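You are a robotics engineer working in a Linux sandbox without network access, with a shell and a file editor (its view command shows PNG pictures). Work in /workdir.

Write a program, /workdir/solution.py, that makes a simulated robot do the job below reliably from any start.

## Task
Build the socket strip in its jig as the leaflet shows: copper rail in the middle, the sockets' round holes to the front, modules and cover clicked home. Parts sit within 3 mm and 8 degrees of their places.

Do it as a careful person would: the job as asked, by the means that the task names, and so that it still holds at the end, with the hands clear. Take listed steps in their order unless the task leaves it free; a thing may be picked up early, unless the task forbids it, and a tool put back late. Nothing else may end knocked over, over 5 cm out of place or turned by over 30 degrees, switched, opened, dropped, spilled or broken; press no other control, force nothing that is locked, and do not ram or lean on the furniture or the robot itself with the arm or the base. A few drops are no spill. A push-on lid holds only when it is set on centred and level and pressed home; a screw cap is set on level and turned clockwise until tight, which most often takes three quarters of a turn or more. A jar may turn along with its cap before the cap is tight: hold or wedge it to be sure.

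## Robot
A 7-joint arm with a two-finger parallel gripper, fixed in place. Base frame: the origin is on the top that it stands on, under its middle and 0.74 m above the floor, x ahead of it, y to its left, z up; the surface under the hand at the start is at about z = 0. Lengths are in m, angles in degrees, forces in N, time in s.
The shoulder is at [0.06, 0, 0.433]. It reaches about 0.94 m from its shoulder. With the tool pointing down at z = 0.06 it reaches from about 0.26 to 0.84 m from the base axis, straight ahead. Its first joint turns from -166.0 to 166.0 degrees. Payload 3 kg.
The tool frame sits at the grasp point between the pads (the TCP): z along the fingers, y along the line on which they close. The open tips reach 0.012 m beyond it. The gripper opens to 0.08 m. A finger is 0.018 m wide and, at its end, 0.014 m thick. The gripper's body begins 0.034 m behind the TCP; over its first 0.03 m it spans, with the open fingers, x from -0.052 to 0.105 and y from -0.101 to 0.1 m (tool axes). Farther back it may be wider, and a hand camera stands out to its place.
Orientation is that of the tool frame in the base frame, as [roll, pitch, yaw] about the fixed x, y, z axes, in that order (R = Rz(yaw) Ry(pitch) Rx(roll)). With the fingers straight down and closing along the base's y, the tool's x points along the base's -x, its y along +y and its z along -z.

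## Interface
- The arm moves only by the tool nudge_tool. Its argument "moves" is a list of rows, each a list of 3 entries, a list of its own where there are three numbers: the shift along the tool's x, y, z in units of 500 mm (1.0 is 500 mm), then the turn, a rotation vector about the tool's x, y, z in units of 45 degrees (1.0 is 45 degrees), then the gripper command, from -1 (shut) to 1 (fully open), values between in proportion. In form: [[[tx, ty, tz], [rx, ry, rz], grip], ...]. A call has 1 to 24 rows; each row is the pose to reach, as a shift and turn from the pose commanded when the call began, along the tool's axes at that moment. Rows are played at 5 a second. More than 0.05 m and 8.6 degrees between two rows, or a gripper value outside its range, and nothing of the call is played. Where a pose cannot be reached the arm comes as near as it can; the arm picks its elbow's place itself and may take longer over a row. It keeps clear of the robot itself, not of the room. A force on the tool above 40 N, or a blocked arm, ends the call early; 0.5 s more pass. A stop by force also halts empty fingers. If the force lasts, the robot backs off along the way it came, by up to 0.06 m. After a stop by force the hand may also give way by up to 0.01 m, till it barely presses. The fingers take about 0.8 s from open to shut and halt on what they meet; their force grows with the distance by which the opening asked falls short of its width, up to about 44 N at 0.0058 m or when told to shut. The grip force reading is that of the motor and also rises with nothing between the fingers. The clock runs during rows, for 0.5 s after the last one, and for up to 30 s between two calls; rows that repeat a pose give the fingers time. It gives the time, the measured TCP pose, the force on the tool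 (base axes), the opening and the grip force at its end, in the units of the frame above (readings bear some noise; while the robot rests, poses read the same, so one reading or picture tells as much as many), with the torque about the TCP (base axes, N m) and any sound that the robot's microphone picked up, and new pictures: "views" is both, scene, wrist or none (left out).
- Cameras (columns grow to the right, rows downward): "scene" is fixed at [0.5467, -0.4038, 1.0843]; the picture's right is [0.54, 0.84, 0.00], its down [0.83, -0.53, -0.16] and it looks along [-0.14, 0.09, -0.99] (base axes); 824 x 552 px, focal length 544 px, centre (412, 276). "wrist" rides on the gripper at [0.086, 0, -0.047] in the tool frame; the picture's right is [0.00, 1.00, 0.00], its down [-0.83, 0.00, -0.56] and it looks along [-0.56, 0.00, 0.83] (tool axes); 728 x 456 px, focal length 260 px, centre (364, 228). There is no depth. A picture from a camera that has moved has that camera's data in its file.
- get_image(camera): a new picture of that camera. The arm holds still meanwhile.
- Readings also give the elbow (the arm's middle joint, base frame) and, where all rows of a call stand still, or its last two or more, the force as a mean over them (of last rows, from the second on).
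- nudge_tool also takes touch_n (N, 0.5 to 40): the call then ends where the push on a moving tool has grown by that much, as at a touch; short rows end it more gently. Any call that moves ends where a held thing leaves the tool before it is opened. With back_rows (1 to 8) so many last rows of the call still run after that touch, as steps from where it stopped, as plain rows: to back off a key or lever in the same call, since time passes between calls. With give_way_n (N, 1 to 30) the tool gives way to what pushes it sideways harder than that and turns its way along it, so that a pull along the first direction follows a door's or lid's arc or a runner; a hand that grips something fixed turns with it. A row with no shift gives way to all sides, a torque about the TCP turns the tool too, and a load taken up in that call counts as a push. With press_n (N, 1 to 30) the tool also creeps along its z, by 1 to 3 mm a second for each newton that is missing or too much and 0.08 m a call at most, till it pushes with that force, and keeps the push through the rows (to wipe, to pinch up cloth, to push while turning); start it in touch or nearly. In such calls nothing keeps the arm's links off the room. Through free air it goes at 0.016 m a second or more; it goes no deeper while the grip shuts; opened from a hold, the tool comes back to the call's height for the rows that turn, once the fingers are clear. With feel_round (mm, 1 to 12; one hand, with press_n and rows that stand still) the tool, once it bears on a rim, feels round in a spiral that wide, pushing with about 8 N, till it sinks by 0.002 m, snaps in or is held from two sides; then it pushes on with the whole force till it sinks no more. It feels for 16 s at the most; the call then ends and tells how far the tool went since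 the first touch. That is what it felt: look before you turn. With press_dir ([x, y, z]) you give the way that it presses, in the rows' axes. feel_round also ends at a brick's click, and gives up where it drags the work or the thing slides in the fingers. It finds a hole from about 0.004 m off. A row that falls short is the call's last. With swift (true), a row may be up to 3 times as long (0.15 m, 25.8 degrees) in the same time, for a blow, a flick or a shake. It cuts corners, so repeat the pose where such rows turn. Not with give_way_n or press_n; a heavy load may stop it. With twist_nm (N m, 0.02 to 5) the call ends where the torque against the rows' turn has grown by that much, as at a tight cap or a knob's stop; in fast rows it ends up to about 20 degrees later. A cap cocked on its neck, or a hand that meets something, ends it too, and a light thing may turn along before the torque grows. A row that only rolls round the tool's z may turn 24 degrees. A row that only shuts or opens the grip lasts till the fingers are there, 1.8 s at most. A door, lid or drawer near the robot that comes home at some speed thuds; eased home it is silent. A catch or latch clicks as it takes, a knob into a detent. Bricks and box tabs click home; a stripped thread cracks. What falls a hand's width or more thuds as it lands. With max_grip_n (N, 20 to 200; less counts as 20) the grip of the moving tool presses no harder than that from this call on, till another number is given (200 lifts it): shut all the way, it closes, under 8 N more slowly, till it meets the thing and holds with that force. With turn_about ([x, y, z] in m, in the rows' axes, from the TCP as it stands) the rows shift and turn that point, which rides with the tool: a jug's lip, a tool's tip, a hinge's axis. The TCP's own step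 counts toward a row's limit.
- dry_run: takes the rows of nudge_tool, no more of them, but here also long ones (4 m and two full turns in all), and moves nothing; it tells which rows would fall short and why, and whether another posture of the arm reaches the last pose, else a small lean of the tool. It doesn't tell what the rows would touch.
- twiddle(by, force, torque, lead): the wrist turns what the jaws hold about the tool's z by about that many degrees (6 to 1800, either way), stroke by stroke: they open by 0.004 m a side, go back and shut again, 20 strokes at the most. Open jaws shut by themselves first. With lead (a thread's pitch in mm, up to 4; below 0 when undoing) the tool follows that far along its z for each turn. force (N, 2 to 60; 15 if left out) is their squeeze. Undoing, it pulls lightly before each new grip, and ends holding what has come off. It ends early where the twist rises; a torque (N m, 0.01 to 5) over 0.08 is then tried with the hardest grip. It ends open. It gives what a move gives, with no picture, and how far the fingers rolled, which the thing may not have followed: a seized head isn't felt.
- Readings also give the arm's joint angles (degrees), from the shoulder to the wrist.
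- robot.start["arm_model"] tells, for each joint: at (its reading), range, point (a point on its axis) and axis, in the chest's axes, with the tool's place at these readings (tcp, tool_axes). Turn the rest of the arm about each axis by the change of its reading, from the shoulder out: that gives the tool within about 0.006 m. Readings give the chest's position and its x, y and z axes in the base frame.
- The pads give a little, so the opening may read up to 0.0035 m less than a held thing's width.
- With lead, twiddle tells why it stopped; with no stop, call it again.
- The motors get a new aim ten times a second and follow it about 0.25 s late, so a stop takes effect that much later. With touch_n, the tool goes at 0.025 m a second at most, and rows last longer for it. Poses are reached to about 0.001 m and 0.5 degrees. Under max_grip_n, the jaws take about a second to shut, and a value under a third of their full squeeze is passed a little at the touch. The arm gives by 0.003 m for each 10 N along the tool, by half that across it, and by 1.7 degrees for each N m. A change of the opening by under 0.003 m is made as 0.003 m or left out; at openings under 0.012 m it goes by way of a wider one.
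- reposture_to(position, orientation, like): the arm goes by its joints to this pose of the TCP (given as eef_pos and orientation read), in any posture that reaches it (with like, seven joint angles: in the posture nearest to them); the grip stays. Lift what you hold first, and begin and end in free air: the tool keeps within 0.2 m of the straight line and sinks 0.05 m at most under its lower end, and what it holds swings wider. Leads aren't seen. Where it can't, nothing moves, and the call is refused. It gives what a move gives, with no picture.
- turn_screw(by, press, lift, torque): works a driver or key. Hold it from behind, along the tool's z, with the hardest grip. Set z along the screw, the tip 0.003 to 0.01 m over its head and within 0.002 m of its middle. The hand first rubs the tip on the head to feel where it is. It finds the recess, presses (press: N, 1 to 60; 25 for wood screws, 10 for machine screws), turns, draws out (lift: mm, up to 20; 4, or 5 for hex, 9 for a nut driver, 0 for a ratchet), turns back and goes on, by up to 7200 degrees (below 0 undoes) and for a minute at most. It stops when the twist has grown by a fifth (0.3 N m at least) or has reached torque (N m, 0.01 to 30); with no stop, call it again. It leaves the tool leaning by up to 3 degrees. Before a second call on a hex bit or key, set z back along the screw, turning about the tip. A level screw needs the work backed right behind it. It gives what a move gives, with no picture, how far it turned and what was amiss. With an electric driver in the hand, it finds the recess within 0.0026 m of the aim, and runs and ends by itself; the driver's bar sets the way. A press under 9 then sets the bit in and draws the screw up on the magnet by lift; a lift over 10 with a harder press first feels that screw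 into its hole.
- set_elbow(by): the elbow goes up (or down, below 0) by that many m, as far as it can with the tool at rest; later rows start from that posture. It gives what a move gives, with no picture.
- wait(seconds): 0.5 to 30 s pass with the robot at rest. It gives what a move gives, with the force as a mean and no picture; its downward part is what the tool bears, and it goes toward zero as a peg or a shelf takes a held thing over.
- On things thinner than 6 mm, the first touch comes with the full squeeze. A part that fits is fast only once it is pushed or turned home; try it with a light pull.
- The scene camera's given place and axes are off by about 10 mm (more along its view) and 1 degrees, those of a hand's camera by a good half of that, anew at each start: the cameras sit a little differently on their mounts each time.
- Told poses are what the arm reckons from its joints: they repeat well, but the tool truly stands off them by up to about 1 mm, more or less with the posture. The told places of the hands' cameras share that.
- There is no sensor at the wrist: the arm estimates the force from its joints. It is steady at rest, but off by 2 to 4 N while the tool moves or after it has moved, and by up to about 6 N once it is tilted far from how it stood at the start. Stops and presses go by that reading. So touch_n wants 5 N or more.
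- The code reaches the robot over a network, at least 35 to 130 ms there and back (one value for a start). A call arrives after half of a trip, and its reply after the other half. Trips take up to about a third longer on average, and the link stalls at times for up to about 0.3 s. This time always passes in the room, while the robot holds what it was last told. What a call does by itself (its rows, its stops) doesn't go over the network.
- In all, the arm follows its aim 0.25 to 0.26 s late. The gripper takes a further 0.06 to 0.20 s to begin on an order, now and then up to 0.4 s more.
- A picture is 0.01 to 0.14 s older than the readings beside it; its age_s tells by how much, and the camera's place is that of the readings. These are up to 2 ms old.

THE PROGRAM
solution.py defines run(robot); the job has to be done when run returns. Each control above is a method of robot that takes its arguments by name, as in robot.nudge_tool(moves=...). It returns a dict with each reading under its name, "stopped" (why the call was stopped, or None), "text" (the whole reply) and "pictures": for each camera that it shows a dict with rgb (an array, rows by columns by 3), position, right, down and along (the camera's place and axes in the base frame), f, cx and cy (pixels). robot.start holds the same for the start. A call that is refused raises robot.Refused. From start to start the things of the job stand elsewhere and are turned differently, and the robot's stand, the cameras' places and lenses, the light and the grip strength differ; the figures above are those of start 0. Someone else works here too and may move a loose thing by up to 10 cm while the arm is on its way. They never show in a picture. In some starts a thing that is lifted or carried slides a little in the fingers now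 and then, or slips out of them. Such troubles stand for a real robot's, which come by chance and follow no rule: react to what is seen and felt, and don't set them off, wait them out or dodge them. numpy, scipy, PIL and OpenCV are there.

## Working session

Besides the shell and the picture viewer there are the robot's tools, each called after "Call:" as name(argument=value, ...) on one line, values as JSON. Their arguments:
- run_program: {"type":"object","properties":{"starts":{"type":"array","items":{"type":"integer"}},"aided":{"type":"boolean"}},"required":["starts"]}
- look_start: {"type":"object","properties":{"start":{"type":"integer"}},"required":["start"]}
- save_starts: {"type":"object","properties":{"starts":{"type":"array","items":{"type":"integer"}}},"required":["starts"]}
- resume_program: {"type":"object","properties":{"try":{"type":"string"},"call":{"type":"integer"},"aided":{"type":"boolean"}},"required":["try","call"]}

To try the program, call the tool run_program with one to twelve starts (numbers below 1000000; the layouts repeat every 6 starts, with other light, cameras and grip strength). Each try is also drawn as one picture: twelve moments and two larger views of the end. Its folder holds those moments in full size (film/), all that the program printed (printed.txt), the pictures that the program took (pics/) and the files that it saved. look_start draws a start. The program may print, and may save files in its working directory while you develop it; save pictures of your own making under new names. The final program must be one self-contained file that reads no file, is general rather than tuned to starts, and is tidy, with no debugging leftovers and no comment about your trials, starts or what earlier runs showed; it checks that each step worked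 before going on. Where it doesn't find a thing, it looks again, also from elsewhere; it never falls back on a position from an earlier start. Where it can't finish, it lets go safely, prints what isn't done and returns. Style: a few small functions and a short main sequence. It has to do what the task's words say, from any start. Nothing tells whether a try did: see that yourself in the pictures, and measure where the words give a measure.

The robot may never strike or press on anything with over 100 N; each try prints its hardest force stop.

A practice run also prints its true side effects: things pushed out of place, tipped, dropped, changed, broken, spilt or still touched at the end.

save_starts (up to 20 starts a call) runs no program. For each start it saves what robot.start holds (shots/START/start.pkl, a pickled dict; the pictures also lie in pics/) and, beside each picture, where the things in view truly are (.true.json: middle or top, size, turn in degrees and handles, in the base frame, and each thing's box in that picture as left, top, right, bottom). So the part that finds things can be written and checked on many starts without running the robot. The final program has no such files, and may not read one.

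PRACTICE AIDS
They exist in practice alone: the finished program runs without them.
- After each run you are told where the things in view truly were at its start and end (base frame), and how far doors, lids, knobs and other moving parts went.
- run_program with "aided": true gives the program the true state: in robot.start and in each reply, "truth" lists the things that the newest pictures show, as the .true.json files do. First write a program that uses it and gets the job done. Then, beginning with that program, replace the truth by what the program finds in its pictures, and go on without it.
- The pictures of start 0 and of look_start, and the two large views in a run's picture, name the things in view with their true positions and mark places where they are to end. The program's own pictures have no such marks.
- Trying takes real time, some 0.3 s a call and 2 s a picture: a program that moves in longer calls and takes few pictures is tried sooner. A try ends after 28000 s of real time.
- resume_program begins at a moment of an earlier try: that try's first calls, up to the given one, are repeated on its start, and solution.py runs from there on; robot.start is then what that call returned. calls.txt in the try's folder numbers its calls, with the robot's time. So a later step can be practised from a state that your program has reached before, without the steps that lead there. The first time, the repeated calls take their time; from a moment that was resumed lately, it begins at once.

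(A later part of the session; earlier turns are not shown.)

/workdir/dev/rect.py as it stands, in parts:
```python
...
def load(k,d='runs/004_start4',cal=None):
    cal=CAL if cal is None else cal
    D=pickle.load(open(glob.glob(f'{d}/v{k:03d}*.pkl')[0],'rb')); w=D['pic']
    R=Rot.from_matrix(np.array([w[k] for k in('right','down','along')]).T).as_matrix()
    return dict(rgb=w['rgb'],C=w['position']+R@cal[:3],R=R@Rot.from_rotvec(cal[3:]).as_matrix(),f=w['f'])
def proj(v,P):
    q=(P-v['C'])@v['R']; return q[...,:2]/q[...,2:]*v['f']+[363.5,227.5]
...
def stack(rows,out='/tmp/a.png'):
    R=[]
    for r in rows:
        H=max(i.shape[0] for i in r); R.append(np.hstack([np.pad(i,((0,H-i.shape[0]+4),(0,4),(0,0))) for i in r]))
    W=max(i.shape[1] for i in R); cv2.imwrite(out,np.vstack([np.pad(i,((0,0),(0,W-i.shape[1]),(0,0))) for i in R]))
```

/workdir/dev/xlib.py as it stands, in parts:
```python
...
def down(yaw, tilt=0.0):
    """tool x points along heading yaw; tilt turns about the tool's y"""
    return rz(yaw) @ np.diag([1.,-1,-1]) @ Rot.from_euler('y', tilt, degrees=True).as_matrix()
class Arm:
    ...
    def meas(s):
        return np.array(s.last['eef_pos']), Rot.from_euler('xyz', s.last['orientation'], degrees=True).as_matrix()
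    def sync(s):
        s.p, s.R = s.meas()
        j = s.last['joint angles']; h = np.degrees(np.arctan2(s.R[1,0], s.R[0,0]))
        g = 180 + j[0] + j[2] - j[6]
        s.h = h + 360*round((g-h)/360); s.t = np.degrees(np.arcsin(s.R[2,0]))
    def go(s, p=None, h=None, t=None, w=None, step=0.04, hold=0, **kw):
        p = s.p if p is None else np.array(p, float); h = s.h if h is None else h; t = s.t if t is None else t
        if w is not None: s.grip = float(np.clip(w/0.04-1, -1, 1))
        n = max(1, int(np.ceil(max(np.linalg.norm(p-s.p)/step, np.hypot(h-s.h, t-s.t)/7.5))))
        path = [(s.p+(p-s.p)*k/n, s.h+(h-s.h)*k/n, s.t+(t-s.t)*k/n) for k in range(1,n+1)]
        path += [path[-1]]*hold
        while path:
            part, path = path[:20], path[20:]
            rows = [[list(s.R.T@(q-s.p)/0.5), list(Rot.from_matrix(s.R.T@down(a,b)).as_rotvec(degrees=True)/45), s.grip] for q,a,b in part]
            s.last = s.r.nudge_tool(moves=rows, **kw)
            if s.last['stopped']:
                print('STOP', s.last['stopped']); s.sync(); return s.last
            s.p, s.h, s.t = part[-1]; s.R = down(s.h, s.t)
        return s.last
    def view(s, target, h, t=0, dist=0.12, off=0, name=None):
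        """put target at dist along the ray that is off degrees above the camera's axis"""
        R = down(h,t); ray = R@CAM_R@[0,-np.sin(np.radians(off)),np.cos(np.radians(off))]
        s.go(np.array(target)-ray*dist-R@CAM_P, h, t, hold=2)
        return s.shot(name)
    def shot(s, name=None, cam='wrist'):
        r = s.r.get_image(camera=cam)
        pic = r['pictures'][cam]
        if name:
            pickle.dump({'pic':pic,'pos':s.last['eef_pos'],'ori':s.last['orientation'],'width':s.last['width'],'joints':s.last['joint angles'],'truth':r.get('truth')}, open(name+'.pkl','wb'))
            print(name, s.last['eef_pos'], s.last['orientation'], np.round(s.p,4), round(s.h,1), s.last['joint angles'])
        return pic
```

View /tmp/a.png

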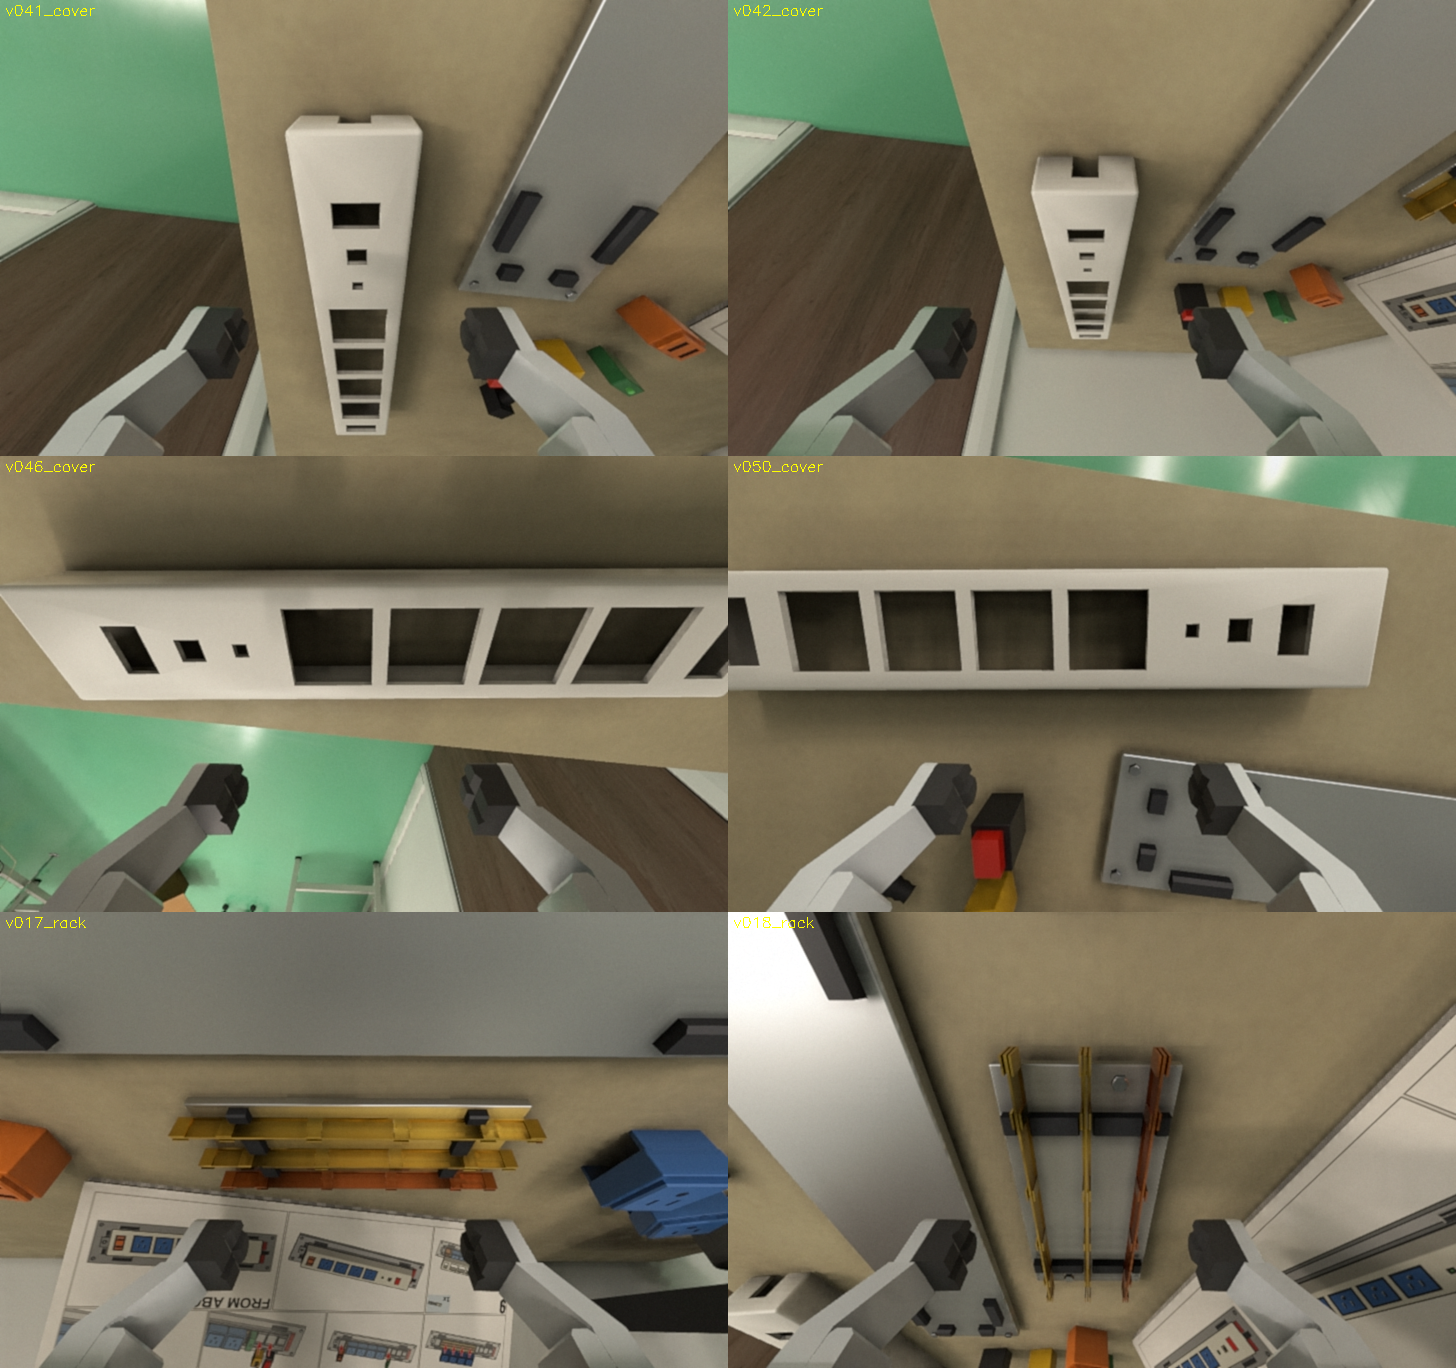

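View /tmp/b.png

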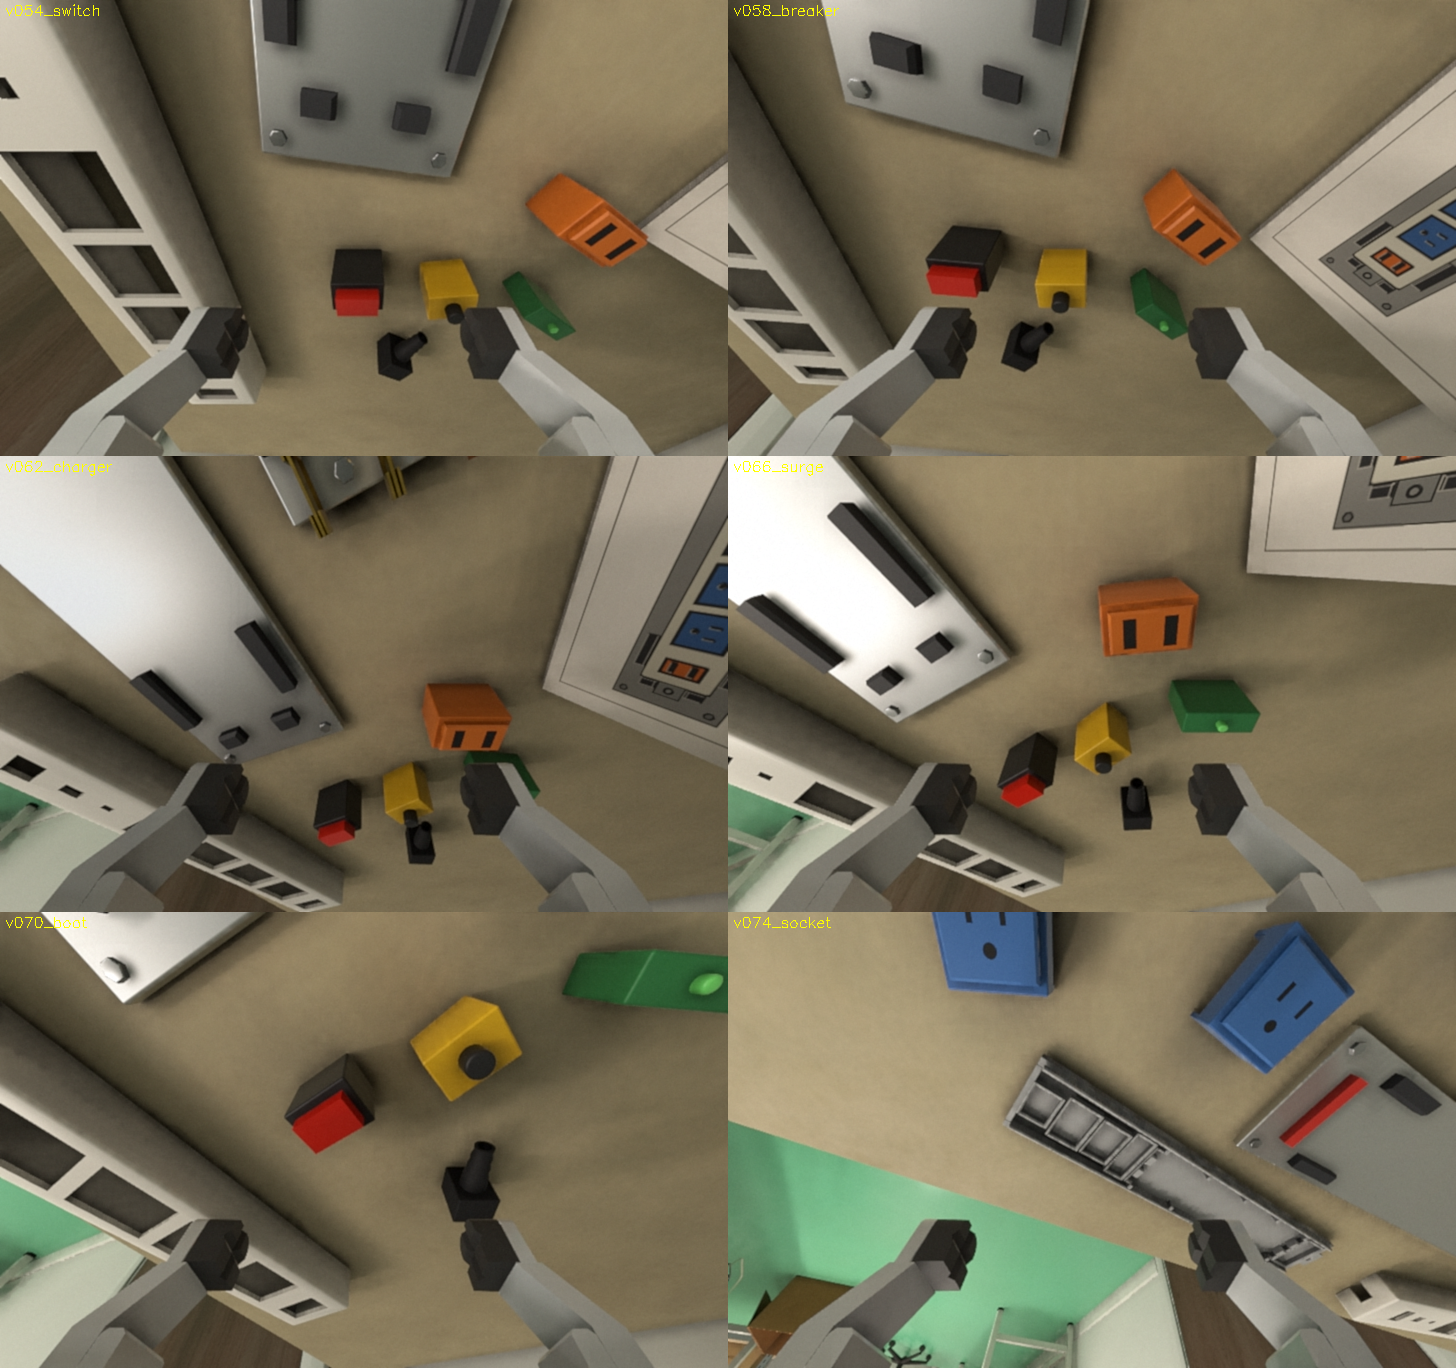

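```bash
cd /workdir && python3 - <<'EOF'
import re
s=open('dev/xlib.py').read()
s=s.replace("""            s.p, s.h, s.t = part[-1]; s.R = down(s.h, s.t)
""","""            s.p, s.h, s.t = part[-1]; s.R = down(s.h, s.t)
            if np.linalg.norm(s.meas()[0]-s.p)>0.004:
                print('SHORT', s.p, s.last['text'].split('time_s')[0], {k:v for k,v in s.last.items() if k not in ('text','pictures','truth')}); s.sync(); return s.last
""")
s=s.replace("""    def view(""","""    def dry(s, p, h, t=0):
        n = max(1, int(np.ceil(max(np.linalg.norm(p-s.p)/0.1, np.hypot(h-s.h, t-s.t)/20))))
        part = [(s.p+(p-s.p)*k/n, s.h+(h-s.h)*k/n, s.t+(t-s.t)*k/n) for k in range(1,n+1)]
        rows = [[list(s.R.T@(q-s.p)/0.5), list(Rot.from_matrix(s.R.T@down(a,b)).as_rotvec(degrees=True)/45), s.grip] for q,a,b in part]
        return s.r.dry_run(moves=rows)
    def view(""")
open('dev/xlib.py','w').write(s)
EOF
cat > dev/e3.py <<'EOF'
def run(robot):
    a = Arm(robot)
    a.go([0.35,-0.2,0.2],180, w=0.08)
    for c,y in (([0.192,-0.013],29),([0.062,-0.205],24),([0.01,-0.209],-38),([0.145,-0.152],-6),([0.185,-0.089],4),([0.225,-0.058],7),([0.201,-0.776],2),([0.801,-0.166],-24)):
        for h in (0,90,180,270):
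            r=a.dry(np.r_[c,0.028], y+h)
            print(c,y+h,{k:v for k,v in r.items() if k!='truth'})
    k=[0]
    def V(tag,*args,**kw):
        a.view(*args, name=f'v{k[0]:03d}_{tag}', **kw); k[0]+=1
    for tag,c,y in (('switch',[0.718,-0.191,0.03],8),('breaker',[0.719,-0.135,0.03],15),('charger',[0.659,-0.081,0.03],-24),('surge',[0.726,-0.069,0.03],-30),('boot',[0.792,-0.145,0.02],-26),('socket',[0.263,-0.073,0.03],0)):
        a.go(a.p+[0,0,0.08])
        if tag=='socket': a.go([0.4,-0.2,0.2])
        for h,t,d,o in ((y+270,0,0.11,10),(y+270,-15,0.14,0),(y+180,0,0.09,30),(y+180,-15,0.14,0),(y+90,0,0.11,10)):
            if tag=='socket' and h==180 and t: continue
            V(tag,c,h,t,d,o)
    a.go([0.45,-0.25,0.3],180,0)
    a.go([0.3,-0.25,0.25],270,0)
    a.view([0.1,-0.13,0.05],315,0,0.3,name='v100_plinth')
    a.view([0.1,-0.13,0.05],250,0,0.3,name='v101_plinth')
    a.go([0.45,-0.25,0.3],180,0)
    a.go([0.6,-0.1,0.3],180,0)
    a.shot('v102_scene','scene')
    for w in (0.06,0.04,0.02,0.012,0.0):
        a.go(w=w,hold=4); a.shot(f'v{110+int(w*1000):03d}_fingers'); print(w,a.last['width'],a.last['grip_force'])
EOF
cat dev/xlib.py dev/e3.py > solution.py
```

```text
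(no output)
```

Call:
run_program(starts=[4])

```text
start 4: the program ran to its end; ended at 140 s after 122 calls; force stops 0; side effects: none; picture: runs/005_start4/film.png
truly, at the start (base frame, m): bottom shell middle [0.27, -0.303, 0.007], turned -7.0 degrees; brass rail middle [0.45, -0.08, 0.013], turned 0.0 degrees; copper rail middle [0.45, -0.05, 0.013], turned 0.0 degrees; brass rail middle [0.45, -0.11, 0.013], turned 0.0 degrees; cord boot middle [0.792, -0.145, 0.014], turned -26.0 degrees; socket module middle [0.188, -0.172, 0.018], turned -6.0 degrees; socket module middle [0.062, -0.205, 0.018], turned 24.0 degrees; socket module middle [0.263, -0.073, 0.018], turned 0.0 degrees; socket module middle [0.192, -0.013, 0.018], turned 29.0 degrees; switch module middle [0.718, -0.191, 0.019], turned 8.0 degrees; breaker module middle [0.719, -0.135, 0.02], turned 15.0 degrees; charger module middle [0.659, -0.081, 0.018], turned -24.0 degrees; surge module middle [0.726, -0.069, 0.018], turned -30.0 degrees; strip cover middle [0.706, -0.313, 0.016], turned 8.0 degrees; leaflet middle [0.494, 0.119, 0.133], turned -16.0 degrees
truly, at the end (base frame, m): bottom shell middle [0.27, -0.303, 0.007], turned -7.0 degrees; brass rail middle [0.45, -0.08, 0.013], turned 0.0 degrees; copper rail middle [0.45, -0.05, 0.013], turned 0.0 degrees; brass rail middle [0.45, -0.11, 0.013], turned 0.0 degrees; cord boot middle [0.792, -0.145, 0.014], turned -26.0 degrees; socket module middle [0.188, -0.172, 0.018], turned -6.0 degrees; socket module middle [0.062, -0.205, 0.018], turned 24.0 degrees; socket module middle [0.263, -0.073, 0.018], turned 0.0 degrees; socket module middle [0.192, -0.013, 0.018], turned 29.0 degrees; switch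 module middle [0.718, -0.191, 0.019], turned 8.0 degrees; breaker module middle [0.719, -0.135, 0.02], turned 15.0 degrees; charger module middle [0.659, -0.081, 0.018], turned -24.0 degrees; surge module middle [0.726, -0.069, 0.018], turned -30.0 degrees; strip cover middle [0.706, -0.313, 0.016], turned 8.0 degrees; leaflet middle [0.493, 0.12, 0.133], turned -16.0 degrees
.178, 0.2019, 0.661], 'out of reach, approached as far as the arm can': 'row 4 (row 4: joint 4, 7 at its end (1 is at the shoulder); short by 0.019 m and 5.0 degrees)', "joints allow a turn about the tool's z of": [330.0, 0.0], 'chest position': [0.0, 0.0001, 0.4331], 'chest axes': [[1.0, 0.0, 0.0], [0.0, 1.0, 0.0], [0.0, 0.0, 1.0]]}
v100_plinth [0.223, -0.217, 0.2502] [179.9, 0.2, -64.9] [ 0.223  -0.217   0.2502] 295.1 [-101.1, -49.9, 67.4, 173.7, 62.6, 52.7, -208.7]
SHORT [ 0.07169783 -0.20775956  0.25104   ]  {'stopped': None, 'time_s': 128.0, 'eef_pos': [0.2199, -0.2175, 0.2499], 'orientation': [179.9, 0.3, -66.1], 'wrist_force': [-1.1, 0.7, 1.5], 'wrist_torque': [0.19, -0.16, -0.1], 'width': 0.08, 'grip_force': 0.2, 'joint angles': [-102.4, -51.6, 68.5, 173.7, 63.8, 54.3, -208.8], 'elbow': [0.1837, 0.2072, 0.6529], 'out of reach, approached as far as the arm can': 'row 1 (row 1: joint 4, 7 at its end (1 is at the shoulder); short by 0.019 m and 5.0 degrees)', "joints allow a turn about the tool's z of": [330.0, 0.0], 'the upper arm leant on something, up to 5 N': '', 'chest position': [-0.0001, 0.0001, 0.4331], 'chest axes': [[1.0, 0.0, 0.0], [0.0, 1.0, 0.0], [0.0, 0.0, 1.0]]}
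v101_plinth [0.2199, -0.2175, 0.2499] [179.9, 0.3, -66.1] [ 0.2199 -0.2175  0.2499] 293.9 [-102.4, -51.6, 68.5, 173.7, 63.8, 54.3, -208.8]
STOP stopped in row 3: the arm was blocked (upper arm on something outside); the commanded pose is now the measured one
STOP stopped in row 2: the arm was blocked (upper arm on something outside); the commanded pose is now the measured one
v102_scene [0.243, -0.2188, 0.254] [-180.0, 0.5, -78.0] [ 0.243  -0.2188  0.254 ] 282.0 [-103.6, -52.1, 70.7, 170.6, 64.2, 56.2, -194.8]
v170_fingers [0.2429, -0.2188, 0.2539] [-180.0, 0.5, -78.0] [ 0.243  -0.2188  0.254 ] 282.0 [-103.6, -52.0, 70.7, 170.6, 64.2, 56.2, -194.8]
0.06 0.0601 0.2
v150_fingers [0.2429, -0.2188, 0.2539] [-180.0, 0.5, -78.0] [ 0.243  -0.2188  0.254 ] 282.0 [-103.6, -52.0, 70.7, 170.6, 64.2, 56.1, -194.8]
0.04 0.0402 0.1
v130_fingers [0.2429, -0.2188, 0.2538] [-180.0, 0.5, -78.0] [ 0.243  -0.2188  0.254 ] 282.0 [-103.6, -52.0, 70.7, 170.6, 64.2, 56.1, -194.8]
0.02 0.0199 0.0
v122_fingers [0.2429, -0.2188, 0.2543] [-180.0, 0.5, -78.0] [ 0.243  -0.2188  0.254 ] 282.0 [-103.5, -52.1, 70.5, 170.6, 64.1, 56.2, -194.7]
0.012 0.0121 0.0
v110_fingers [0.2429, -0.2188, 0.2543] [-180.0, 0.5, -78.0] [ 0.243  -0.2188  0.254 ] 282.0 [-103.6, -52.1, 70.5, 170.6, 64.1, 56.2, -194.8]
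0.0 0.0 34.2
```

```bash
cd /workdir/runs/005_start4; head -3 printed.txt | cut -c1-900; python3 - <<'EOF'
import re
for l in open('printed.txt'):
    if l.startswith('['):
        print(l.split('{')[0], l.split("'text':")[1][:330].split("', '")[0])
    else: print(l[:150].strip())
EOF
```

```text
[0.192, -0.013] 29 {'stopped': None, 'text': "would fall short: row 6, 7, 8 (row 6: the arm would meet the robot's body; short by 0.023 m and 12.0 degrees; no clear posture reaches the last pose from here; it does with the tool turned by [-15.0, 26.0, 0.0] degrees about the base axes)", 'would fall short': "row 6, 7, 8 (row 6: the arm would meet the robot's body; short by 0.023 m and 12.0 degrees; no clear posture reaches the last pose from here; it does with the tool turned by [-15.0, 26.0, 0.0] degrees about the base axes)", 'pictures': {}}
[0.192, -0.013] 119 {'stopped': None, 'text': 'would fall short: row 3, 4 (row 3: joint 4, 6 at its end (1 is at the shoulder); short by 0.044 m and 9.0 degrees; no clear posture reaches the last pose from here)', 'would fall short': 'row 3, 4 (row 3: joint 4, 6 at its end (1 is at the shoulder); short by 0.044 m and 9.0 degrees; no clear posture reaches the last pose from here)', 'pictures': {}}
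[0.192, -0.013] 209 {'stopped': None, 'text': "would fall short: row 3 (row 3: the arm would meet the robot's body; short by 0.047 m and 5.0 degrees; no clear posture reaches the last pose from here)", 'would fall short': "row 3 (row 3: the arm would meet the robot's body; short by 0.047 m and 5.0 degrees; no clear posture reaches the last pose from here)", 'pictures': {}}
[0.192, -0.013] 29   "would fall short: row 6, 7, 8 (row 6: the arm would meet the robot's body; short by 0.023 m and 12.0 degrees; no clear posture reaches the last pose from here; it does with the tool turned by [-15.0, 26.0, 0.0] degrees about the base axes)", 'would fall short': "row 6, 7, 8 (row 6: the arm would meet the robot's body; short by
[0.192, -0.013] 119   'would fall short: row 3, 4 (row 3: joint 4, 6 at its end (1 is at the shoulder); short by 0.044 m and 9.0 degrees; no clear posture reaches the last pose from here)
[0.192, -0.013] 209   "would fall short: row 3 (row 3: the arm would meet the robot's body; short by 0.047 m and 5.0 degrees; no clear posture reaches the last pose from here)", 'would fall short': "row 3 (row 3: the arm would meet the robot's body; short by 0.047 m and 5.0 degrees; no clear posture reaches the last pose from here)", 'pictures': {}}
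[0.192, -0.013] 299   "would fall short: row 5, 6 (row 5: the arm would meet the robot's body; short by 0.046 m and 18.0 degrees; no clear posture reaches the last pose from here)", 'would fall short': "row 5, 6 (row 5: the arm would meet the robot's body; short by 0.046 m and 18.0 degrees; no clear posture reaches the last pose from here)", 'pictur
[0.062, -0.205] 24   "would fall short: row 7, 8 (row 7: the arm would meet the robot's body; short by 0.015 m and 7.0 degrees; no clear posture reaches the last pose from here; it does with the tool turned by [27.0, 12.0, 0.0] degrees about the base axes)", 'would fall short': "row 7, 8 (row 7: the arm would meet the robot's body; short by 0.015 m
[0.062, -0.205] 114   "would fall short: row 4 (row 4: the arm would meet the robot's body; short by 0.053 m and 10.0 degrees; no clear posture reaches the last pose from here; it does with the tool turned by [27.0, 12.0, 0.0] degrees about the base axes)", 'would fall short': "row 4 (row 4: the arm would meet the robot's body; short by 0.053 m and 
[0.062, -0.205] 204   "would fall short: row 4 (row 4: the arm would meet the robot's body; short by 0.081 m and 6.0 degrees; no clear posture reaches the last pose from here; it does with the tool turned by [27.0, 12.0, 0.0] degrees about the base axes)", 'would fall short': "row 4 (row 4: the arm would meet the robot's body; short by 0.081 m and 6
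[0.062, -0.205] 294   'every row is in reach
[0.01, -0.209] -38   "would fall short: row 9, 10, 11 (row 9: the arm would meet the robot's body; short by 0.022 m and 13.0 degrees; no clear posture reaches the last pose from here; it does with the tool turned by [12.0, -9.0, 0.0] degrees about the base axes)", 'would fall short': "row 9, 10, 11 (row 9: the arm would meet the robot's body; short
[0.01, -0.209] 52   "would fall short: row 6, 7 (row 6: the arm would meet the robot's body; short by 0.005 m and 2.0 degrees; no clear posture reaches the last pose from here; it does with the tool turned by [15.0, 2.0, 0.0] degrees about the base axes)", 'would fall short': "row 6, 7 (row 6: the arm would meet the robot's body; short by 0.005 m 
[0.01, -0.209] 142   "would fall short: row 4 (row 4: the arm would meet the robot's body; short by 0.092 m and 9.0 degrees; no clear posture reaches the last pose from here; it does with the tool turned by [15.0, 2.0, 0.0] degrees about the base axes)", 'would fall short': "row 4 (row 4: the arm would meet the robot's body; short by 0.092 m and 9.
[0.01, -0.209] 232   "would fall short: row 4 (row 4: the arm would meet the robot's body; short by 0.089 m and 12.0 degrees; another posture of the arm reaches the last pose)", 'would fall short': "row 4 (row 4: the arm would meet the robot's body; short by 0.089 m and 12.0 degrees; another posture of the arm reaches the last pose)", 'pictures': {
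[0.145, -0.152] -6   "would fall short: row 8, 9, 10 (row 8: the arm would meet the robot's body; short by 0.021 m and 14.0 degrees; no clear posture reaches the last pose from here; it does with the tool turned by [3.0, 30.0, 0.0] degrees about the base axes)", 'would fall short': "row 8, 9, 10 (row 8: the arm would meet the robot's body; short by
[0.145, -0.152] 84   "would fall short: row 5 (row 5: the arm would meet the robot's body; short by 0.032 m and 11.0 degrees; no clear posture reaches the last pose from here; it does with the tool turned by [12.0, 9.0, 0.0] degrees about the base axes)", 'would fall short': "row 5 (row 5: the arm would meet the robot's body; short by 0.032 m and 1
[0.145, -0.152] 174   "would fall short: row 3 (row 3: the arm would meet the robot's body; short by 0.026 m and 1.0 degrees; no clear posture reaches the last pose from here; it does with the tool turned by [3.0, 30.0, 0.0] degrees about the base axes)", 'would fall short': "row 3 (row 3: the arm would meet the robot's body; short by 0.026 m and 1.
[0.145, -0.152] 264   "would fall short: row 4, 5 (row 4: the arm would meet the robot's body; short by 0.022 m and 7.0 degrees; no clear posture reaches the last pose from here; it does with the tool turned by [23.0, 19.0, 0.0] degrees about the base axes)", 'would fall short': "row 4, 5 (row 4: the arm would meet the robot's body; short by 0.022 m
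[0.185, -0.089] 4   "would fall short: row 8, 9 (row 8: the arm would meet the robot's body; short by 0.029 m and 19.0 degrees; no clear posture reaches the last pose from here; it does with the tool turned by [-23.0, 20.0, 0.0] degrees about the base axes)", 'would fall short': "row 8, 9 (row 8: the arm would meet the robot's body; short by 0.029
[0.185, -0.089] 94   "would fall short: row 4, 5 (row 4: the arm would meet the robot's body; short by 0.007 m and 2.0 degrees; no clear posture reaches the last pose from here)", 'would fall short': "row 4, 5 (row 4: the arm would meet the robot's body; short by 0.007 m and 2.0 degrees; no clear posture reaches the last pose from here)", 'pictures
[0.185, -0.089] 184   "would fall short: row 3 (row 3: the arm would meet the robot's body; short by 0.041 m and 1.0 degrees; no clear posture reaches the last pose from here; it does with the tool turned by [-2.0, 30.0, 0.0] degrees about the base axes)", 'would fall short': "row 3 (row 3: the arm would meet the robot's body; short by 0.041 m and 1
[0.185, -0.089] 274   'would fall short: row 4, 5 (row 4: joint 4, 6 at its end (1 is at the shoulder); short by 0.026 m and 9.0 degrees; no clear posture reaches the last pose from here)
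[0.225, -0.058] 7   'every row is in reach
[0.225, -0.058] 97   'would fall short: row 5 (row 5: joint 4, 6 at its end (1 is at the shoulder); short by 0.053 m and 16.0 degrees; no clear posture reaches the last pose from here; it does with the tool turned by [-4.0, 30.0, 0.0] degrees about the base axes)
[0.225, -0.058] 187   'would fall short: row 3 (row 3: joint 4, 6 at its end (1 is at the shoulder); short by 0.054 m and 1.0 degrees; no clear posture reaches the last pose from here; it does with the tool turned by [-4.0, 30.0, 0.0] degrees about the base axes)
[0.225, -0.058] 277   'would fall short: row 5 (row 5: joint 4, 6 at its end (1 is at the shoulder); short by 0.053 m and 19.0 degrees; no clear posture reaches the last pose from here; it does with the tool turned by [-4.0, 30.0, 0.0] degrees about the base axes)
[0.201, -0.776] 2   'would fall short: row 9 (row 9: the arm is stretched; short by 0.01 m and 3.0 degrees; no clear posture reaches the last pose from here; it does with the tool turned by [-30.0, -1.0, 0.0] degrees about the base axes)
[0.201, -0.776] 92   'would fall short: row 7 (row 7: the arm is stretched; short by 0.01 m and 1.0 degrees; no clear posture reaches the last pose from here; it does with the tool turned by [-30.0, -1.0, 0.0] degrees about the base axes)
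[0.201, -0.776] 182   'would fall short: row 7 (row 7: the arm is stretched; short by 0.01 m and 0.0 degrees; no clear posture reaches the last pose from here; it does with the tool turned by [-30.0, -1.0, 0.0] degrees about the base axes)
[0.201, -0.776] 272   'would fall short: row 7 (row 7: the arm is stretched; short by 0.01 m and 1.0 degrees; no clear posture reaches the last pose from here)
[0.801, -0.166] -24   'every row is in reach
[0.801, -0.166] 66   'every row is in reach
[0.801, -0.166] 156   'every row is in reach
[0.801, -0.166] 246   'every row is in reach
v000_switch [0.7125, -0.1503, 0.0837] [-179.9, -0.1, -82.1] [ 0.7123 -0.1505  0.0833] 278.0 [-14.8, 51.7, 2.0, 94.6, -2.8, 33.7, -109.2]
v001_switch [0.7191, -0.2013, 0.0988] [-179.7, 14.9, -81.8] [ 0.7195 -0.2017  0.0983] 278.0 [-28.5, 56.6, 11.2, 82.3, 4.9, 49.0, -123.3]
v002_switch [0.7967, -0.1794, 0.0733] [179.8, 0.1, -172.1] [ 0.7966 -0.18    0.0728] 188.0 [-5.0, 70.5, -14.0, 60.8, 17.5, 50.6, -29.0]
v003_switch [0.7071, -0.1922, 0.0987] [-179.8, 14.8, -171.9] [ 0.7073 -0.1925  0.0983] 188.0 [-12.3, 48.5, -3.1, 102.8, 28.0, 16.7, -48.2]
v004_switch [0.7239, -0.2312, 0.0835] [-179.8, 0.1, 98.2] [ 0.7237 -0.2315  0.0833] 98.0 [5.5, 63.1, -30.8, 82.1, 39.2, 45.9, 42.5]
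v005_breaker [0.708, -0.0959, 0.0836] [-180.0, 0.0, -75.0] [ 0.7084 -0.0955  0.0833] 285.0 [-9.7, 49.9, 1.4, 98.3, -2.0, 31.8, -112.1]
v006_breaker [0.722, -0.1453, 0.0986] [-179.7, 14.8, -74.8] [ 0.7218 -0.1454  0.0983] 285.0 [-23.5, 54.8, 10.5, 85.5, 5.5, 48.0, -126.0]
v007_breaker [0.7957, -0.1137, 0.0724] [179.9, 0.2, -165.1] [ 0.7957 -0.1145  0.0728] 195.0 [0.9, 67.2, -14.1, 67.5, 18.1, 47.2, -32.0]
v008_breaker [0.708, -0.1373, 0.0988] [-179.7, 14.9, -164.9] [ 0.7086 -0.1378  0.0983] 195.0 [-7.5, 47.2, -3.1, 105.5, 31.3, 15.8, -53.7]
v009_breaker [0.7294, -0.1743, 0.0832] [179.9, 0.0, 105.1] [ 0.7296 -0.1745  0.0833] 105.0 [11.7, 61.9, -31.7, 85.6, 41.3, 44.5, 38.3]
v010_charger [0.6759, -0.0436, 0.0839] [179.9, -0.1, -114.2] [ 0.6756 -0.0437  0.0833] 246.0 [3.4, 45.7, -7.1, 107.6, 10.8, 27.5, -77.0]
v011_charger [0.6545, -0.0907, 0.0984] [-179.7, 15.0, -113.8] [ 0.6546 -0.0909  0.0983] 246.0 [-17.8, 41.7, 8.1, 113.8, 24.1, 23.1, -100.1]
v012_charger [0.7313, -0.1127, 0.0729] [-179.8, -0.1, 156.1] [ 0.7315 -0.1133  0.0728] 156.0 [12.1, 59.0, -24.6, 88.7, 33.5, 39.9, -4.3]
v013_charger [0.6492, -0.0768, 0.0985] [180.0, 15.1, 155.8] [ 0.6491 -0.0766  0.0983] 156.0 [16.6, 43.6, -17.5, 119.5, 43.8, 6.7, -13.7]
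v014_charger [0.6418, -0.1185, 0.0834] [-179.9, 0.3, 66.1] [ 0.6424 -0.1183  0.0833] 66.0 [28.8, 54.6, -39.2, 109.1, 56.0, 38.1, 67.9]
v015_surge [0.7458, -0.0338, 0.0836] [179.9, 0.1, -120.0] [ 0.7464 -0.0336  0.0833] 240.0 [8.5, 55.4, -12.8, 88.9, 17.6, 37.7, -72.9]
v016_surge [0.7202, -0.0782, 0.0989] [-179.8, 14.8, -119.9] [ 0.7206 -0.0783  0.0983] 240.0 [-7.9, 48.3, 0.1, 99.7, 28.7, 29.2, -92.7]
v017_surge [0.7945, -0.1082, 0.0725] [-179.9, 0.1, 150.0] [ 0.7947 -0.1087  0.0728] 150.0 [10.2, 70.1, -27.6, 67.3, 34.4, 50.3, 6.5]
v018_surge [0.7162, -0.0635, 0.0979] [180.0, 14.8, 150.1] [ 0.7167 -0.0636  0.0983] 150.0 [24.8, 53.0, -27.5, 104.9, 43.1, 18.1, -0.9]
v019_surge [0.7051, -0.1041, 0.0832] [179.8, 0.1, 60.0] [ 0.7056 -0.1044  0.0833] 60.0 [28.2, 62.4, -41.8, 95.1, 55.5, 45.4, 80.2]
v020_boot [0.8095, -0.1079, 0.0729] [179.7, -0.1, -116.1] [ 0.8099 -0.1083  0.0733] 244.0 [1.7, 70.8, -16.0, 60.7, 19.5, 51.2, -80.2]
v021_boot [0.7876, -0.1544, 0.0883] [-179.9, 15.2, -115.8] [ 0.7873 -0.1547  0.0883] 244.0 [-10.1, 63.0, -5.8, 72.2, 28.9, 45.0, -97.4]
SHORT [ 0.86333141 -0.17979065  0.06275518]  {'stopped': None, 'time_s': 89.7, 'eef_pos': [0.8423, -0.1731, 0.0689], 'orientation': [179.9, 3.7, 176.5
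v022_boot [0.8423, -0.1731, 0.0689] [179.9, 3.7, 176.5] [ 0.8423 -0.1731  0.0689] 176.5 [-6.8, 90.4, -22.3, 25.0, 25.5, 62.9, -13.7]
v023_boot [0.7827, -0.1405, 0.0888] [-179.8, 15.1, 154.1] [ 0.7823 -0.1403  0.0883] 154.0 [11.8, 62.3, -25.2, 85.3, 36.8, 25.4, -4.2]
v024_boot [0.7743, -0.1821, 0.0738] [179.9, -0.2, 63.9] [ 0.7741 -0.1817  0.0733] 64.0 [11.6, 73.4, -39.1, 68.5, 48.6, 54.0, 81.1]
v025_socket [0.2633, -0.0331, 0.0826] [-179.7, -0.2, -90.1] [ 0.263  -0.0321  0.0833] 270.0 [41.2, 28.8, -24.7, 162.5, 128.6, 14.6, -200.1]
v026_socket [0.2634, -0.0841, 0.0972] [-179.9, 15.0, -89.8] [ 0.263  -0.0838  0.0983] 270.0 [23.8, 22.0, -33.5, 166.1, 94.8, 26.9, -194.1]
v027_socket [0.3429, -0.0738, 0.0717] [180.0, 0.2, -179.9] [ 0.3424 -0.073   0.0728] 180.0 [9.2, 30.5, -6.4, 150.7, 109.6, 3.5, -106.0]
v028_socket [0.2633, -0.1142, 0.0827] [179.8, 0.1, 90.2] [ 0.263  -0.1139  0.0833] 90.0 [-11.9, 27.4, -2.9, 153.9, 140.1, 1.9, -64.8]
SHORT [ 0.15851309 -0.18851309  0.25104   ]  {'stopped': None, 'time_s': 126.9, 'eef_pos': [0.223, -0.217, 0.2502], 'orientation': [179.9, 0.2, -64.9]
v100_plinth [0.223, -0.217, 0.2502] [179.9, 0.2, -64.9] [ 0.223  -0.217   0.2502] 295.1 [-101.1, -49.9, 67.4, 173.7, 62.6, 52.7, -208.7]
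SHORT [ 0.07169783 -0.20775956  0.25104   ]  {'stopped': None, 'time_s': 128.0, 'eef_pos': [0.2199, -0.2175, 0.2499], 'orientation': [179.9, 0.3, -66.
v101_plinth [0.2199, -0.2175, 0.2499] [179.9, 0.3, -66.1] [ 0.2199 -0.2175  0.2499] 293.9 [-102.4, -51.6, 68.5, 173.7, 63.8, 54.3, -208.8]
STOP stopped in row 3: the arm was blocked (upper arm on something outside); the commanded pose is now the measured one
STOP stopped in row 2: the arm was blocked (upper arm on something outside); the commanded pose is now the measured one
v102_scene [0.243, -0.2188, 0.254] [-180.0, 0.5, -78.0] [ 0.243  -0.2188  0.254 ] 282.0 [-103.6, -52.1, 70.7, 170.6, 64.2, 56.2, -194.8]
v170_fingers [0.2429, -0.2188, 0.2539] [-180.0, 0.5, -78.0] [ 0.243  -0.2188  0.254 ] 282.0 [-103.6, -52.0, 70.7, 170.6, 64.2, 56.2, -194.8]
0.06 0.0601 0.2
v150_fingers [0.2429, -0.2188, 0.2539] [-180.0, 0.5, -78.0] [ 0.243  -0.2188  0.254 ] 282.0 [-103.6, -52.0, 70.7, 170.6, 64.2, 56.1, -194.8]
0.04 0.0402 0.1
v130_fingers [0.2429, -0.2188, 0.2538] [-180.0, 0.5, -78.0] [ 0.243  -0.2188  0.254 ] 282.0 [-103.6, -52.0, 70.7, 170.6, 64.2, 56.1, -194.8]
0.02 0.0199 0.0
v122_fingers [0.2429, -0.2188, 0.2543] [-180.0, 0.5, -78.0] [ 0.243  -0.2188  0.254 ] 282.0 [-103.5, -52.1, 70.5, 170.6, 64.1, 56.2, -194.7]
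0.012 0.0121 0.0
v110_fingers [0.2429, -0.2188, 0.2543] [-180.0, 0.5, -78.0] [ 0.243  -0.2188  0.254 ] 282.0 [-103.6, -52.1, 70.5, 170.6, 64.1, 56.2, -194.8]
0.0 0.0 34.2
```

View /workdir/runs/005_start4/film.png

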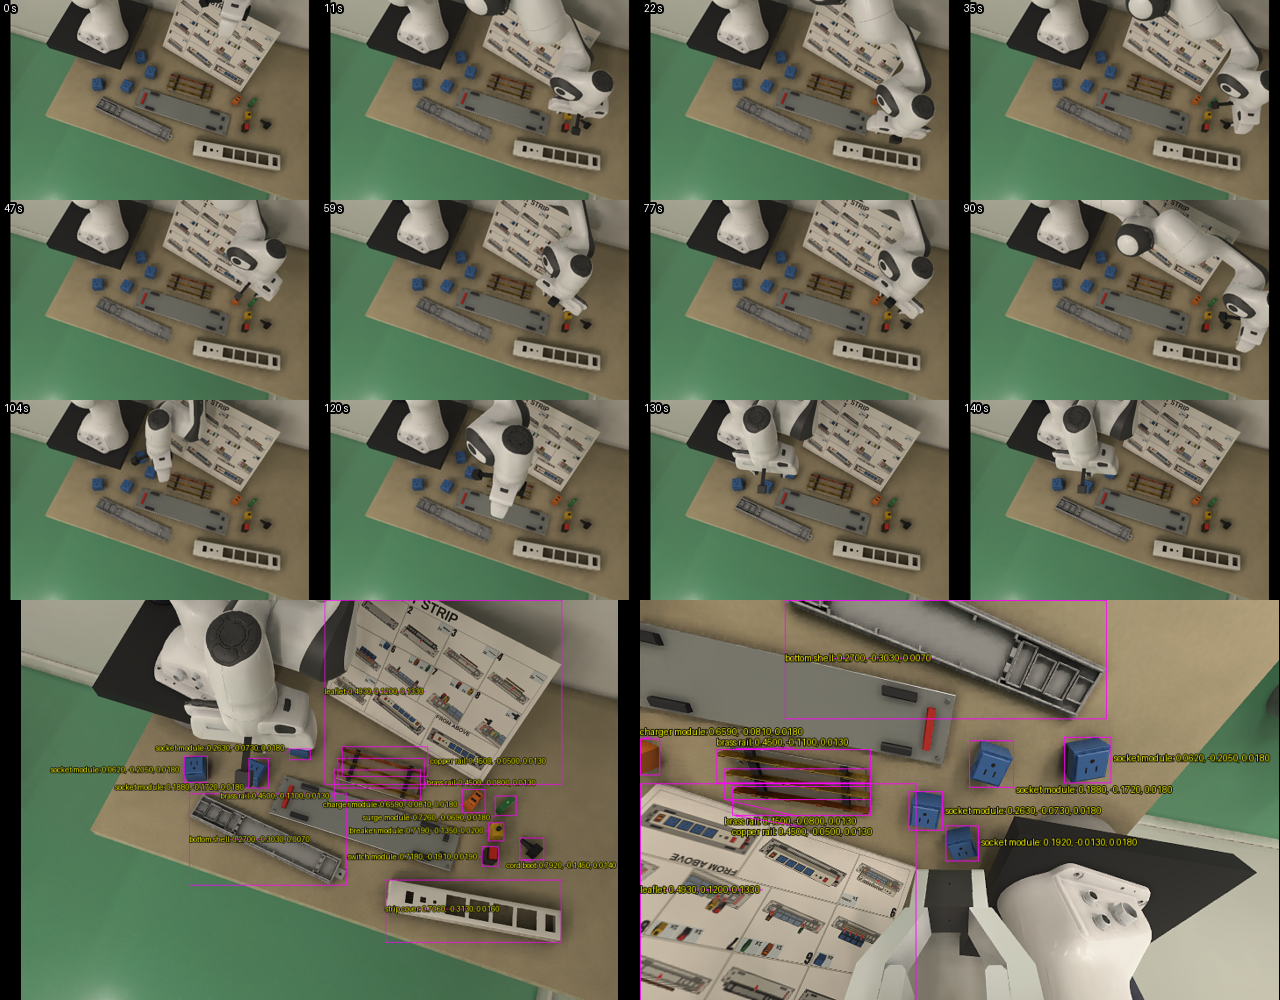

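```bash
cd /workdir; python3 - <<'EOF'
import sys; sys.path.insert(0,'dev')
from rect import *
d='runs/005_start4'
rows=[]
P={'switch':(0,(0.718,-0.191,8)),'breaker':(5,(0.719,-0.135,15)),'charger':(10,(0.659,-0.081,-24)),'surge':(15,(0.726,-0.069,-30)),'boot':(20,(0.792,-0.145,-26)),'socket':(25,(0.263,-0.073,0))}
for n,(k,p) in P.items():
    r=[]
    for j in range(5 if n!='socket' else 4):
        v=load(k+j,d); c=proj(v,np.array([p[0],p[1],0.02])); 
        dist=np.linalg.norm(v['C']-[p[0],p[1],0.02]); h=int((0.04 if n!='socket' else 0.05)/dist*260)
        im=cv2.getRectSubPix(v['rgb'],(2*h,2*h),tuple(c))
        im=cv2.resize(im,(280,240+40),interpolation=cv2.INTER_CUBIC)[20:260,:,::-1]
        r.append((255*(im/255.)**0.7).astype(np.uint8))
    rows.append(r)
stack(rows)
EOF
```

```text
(no output)
```

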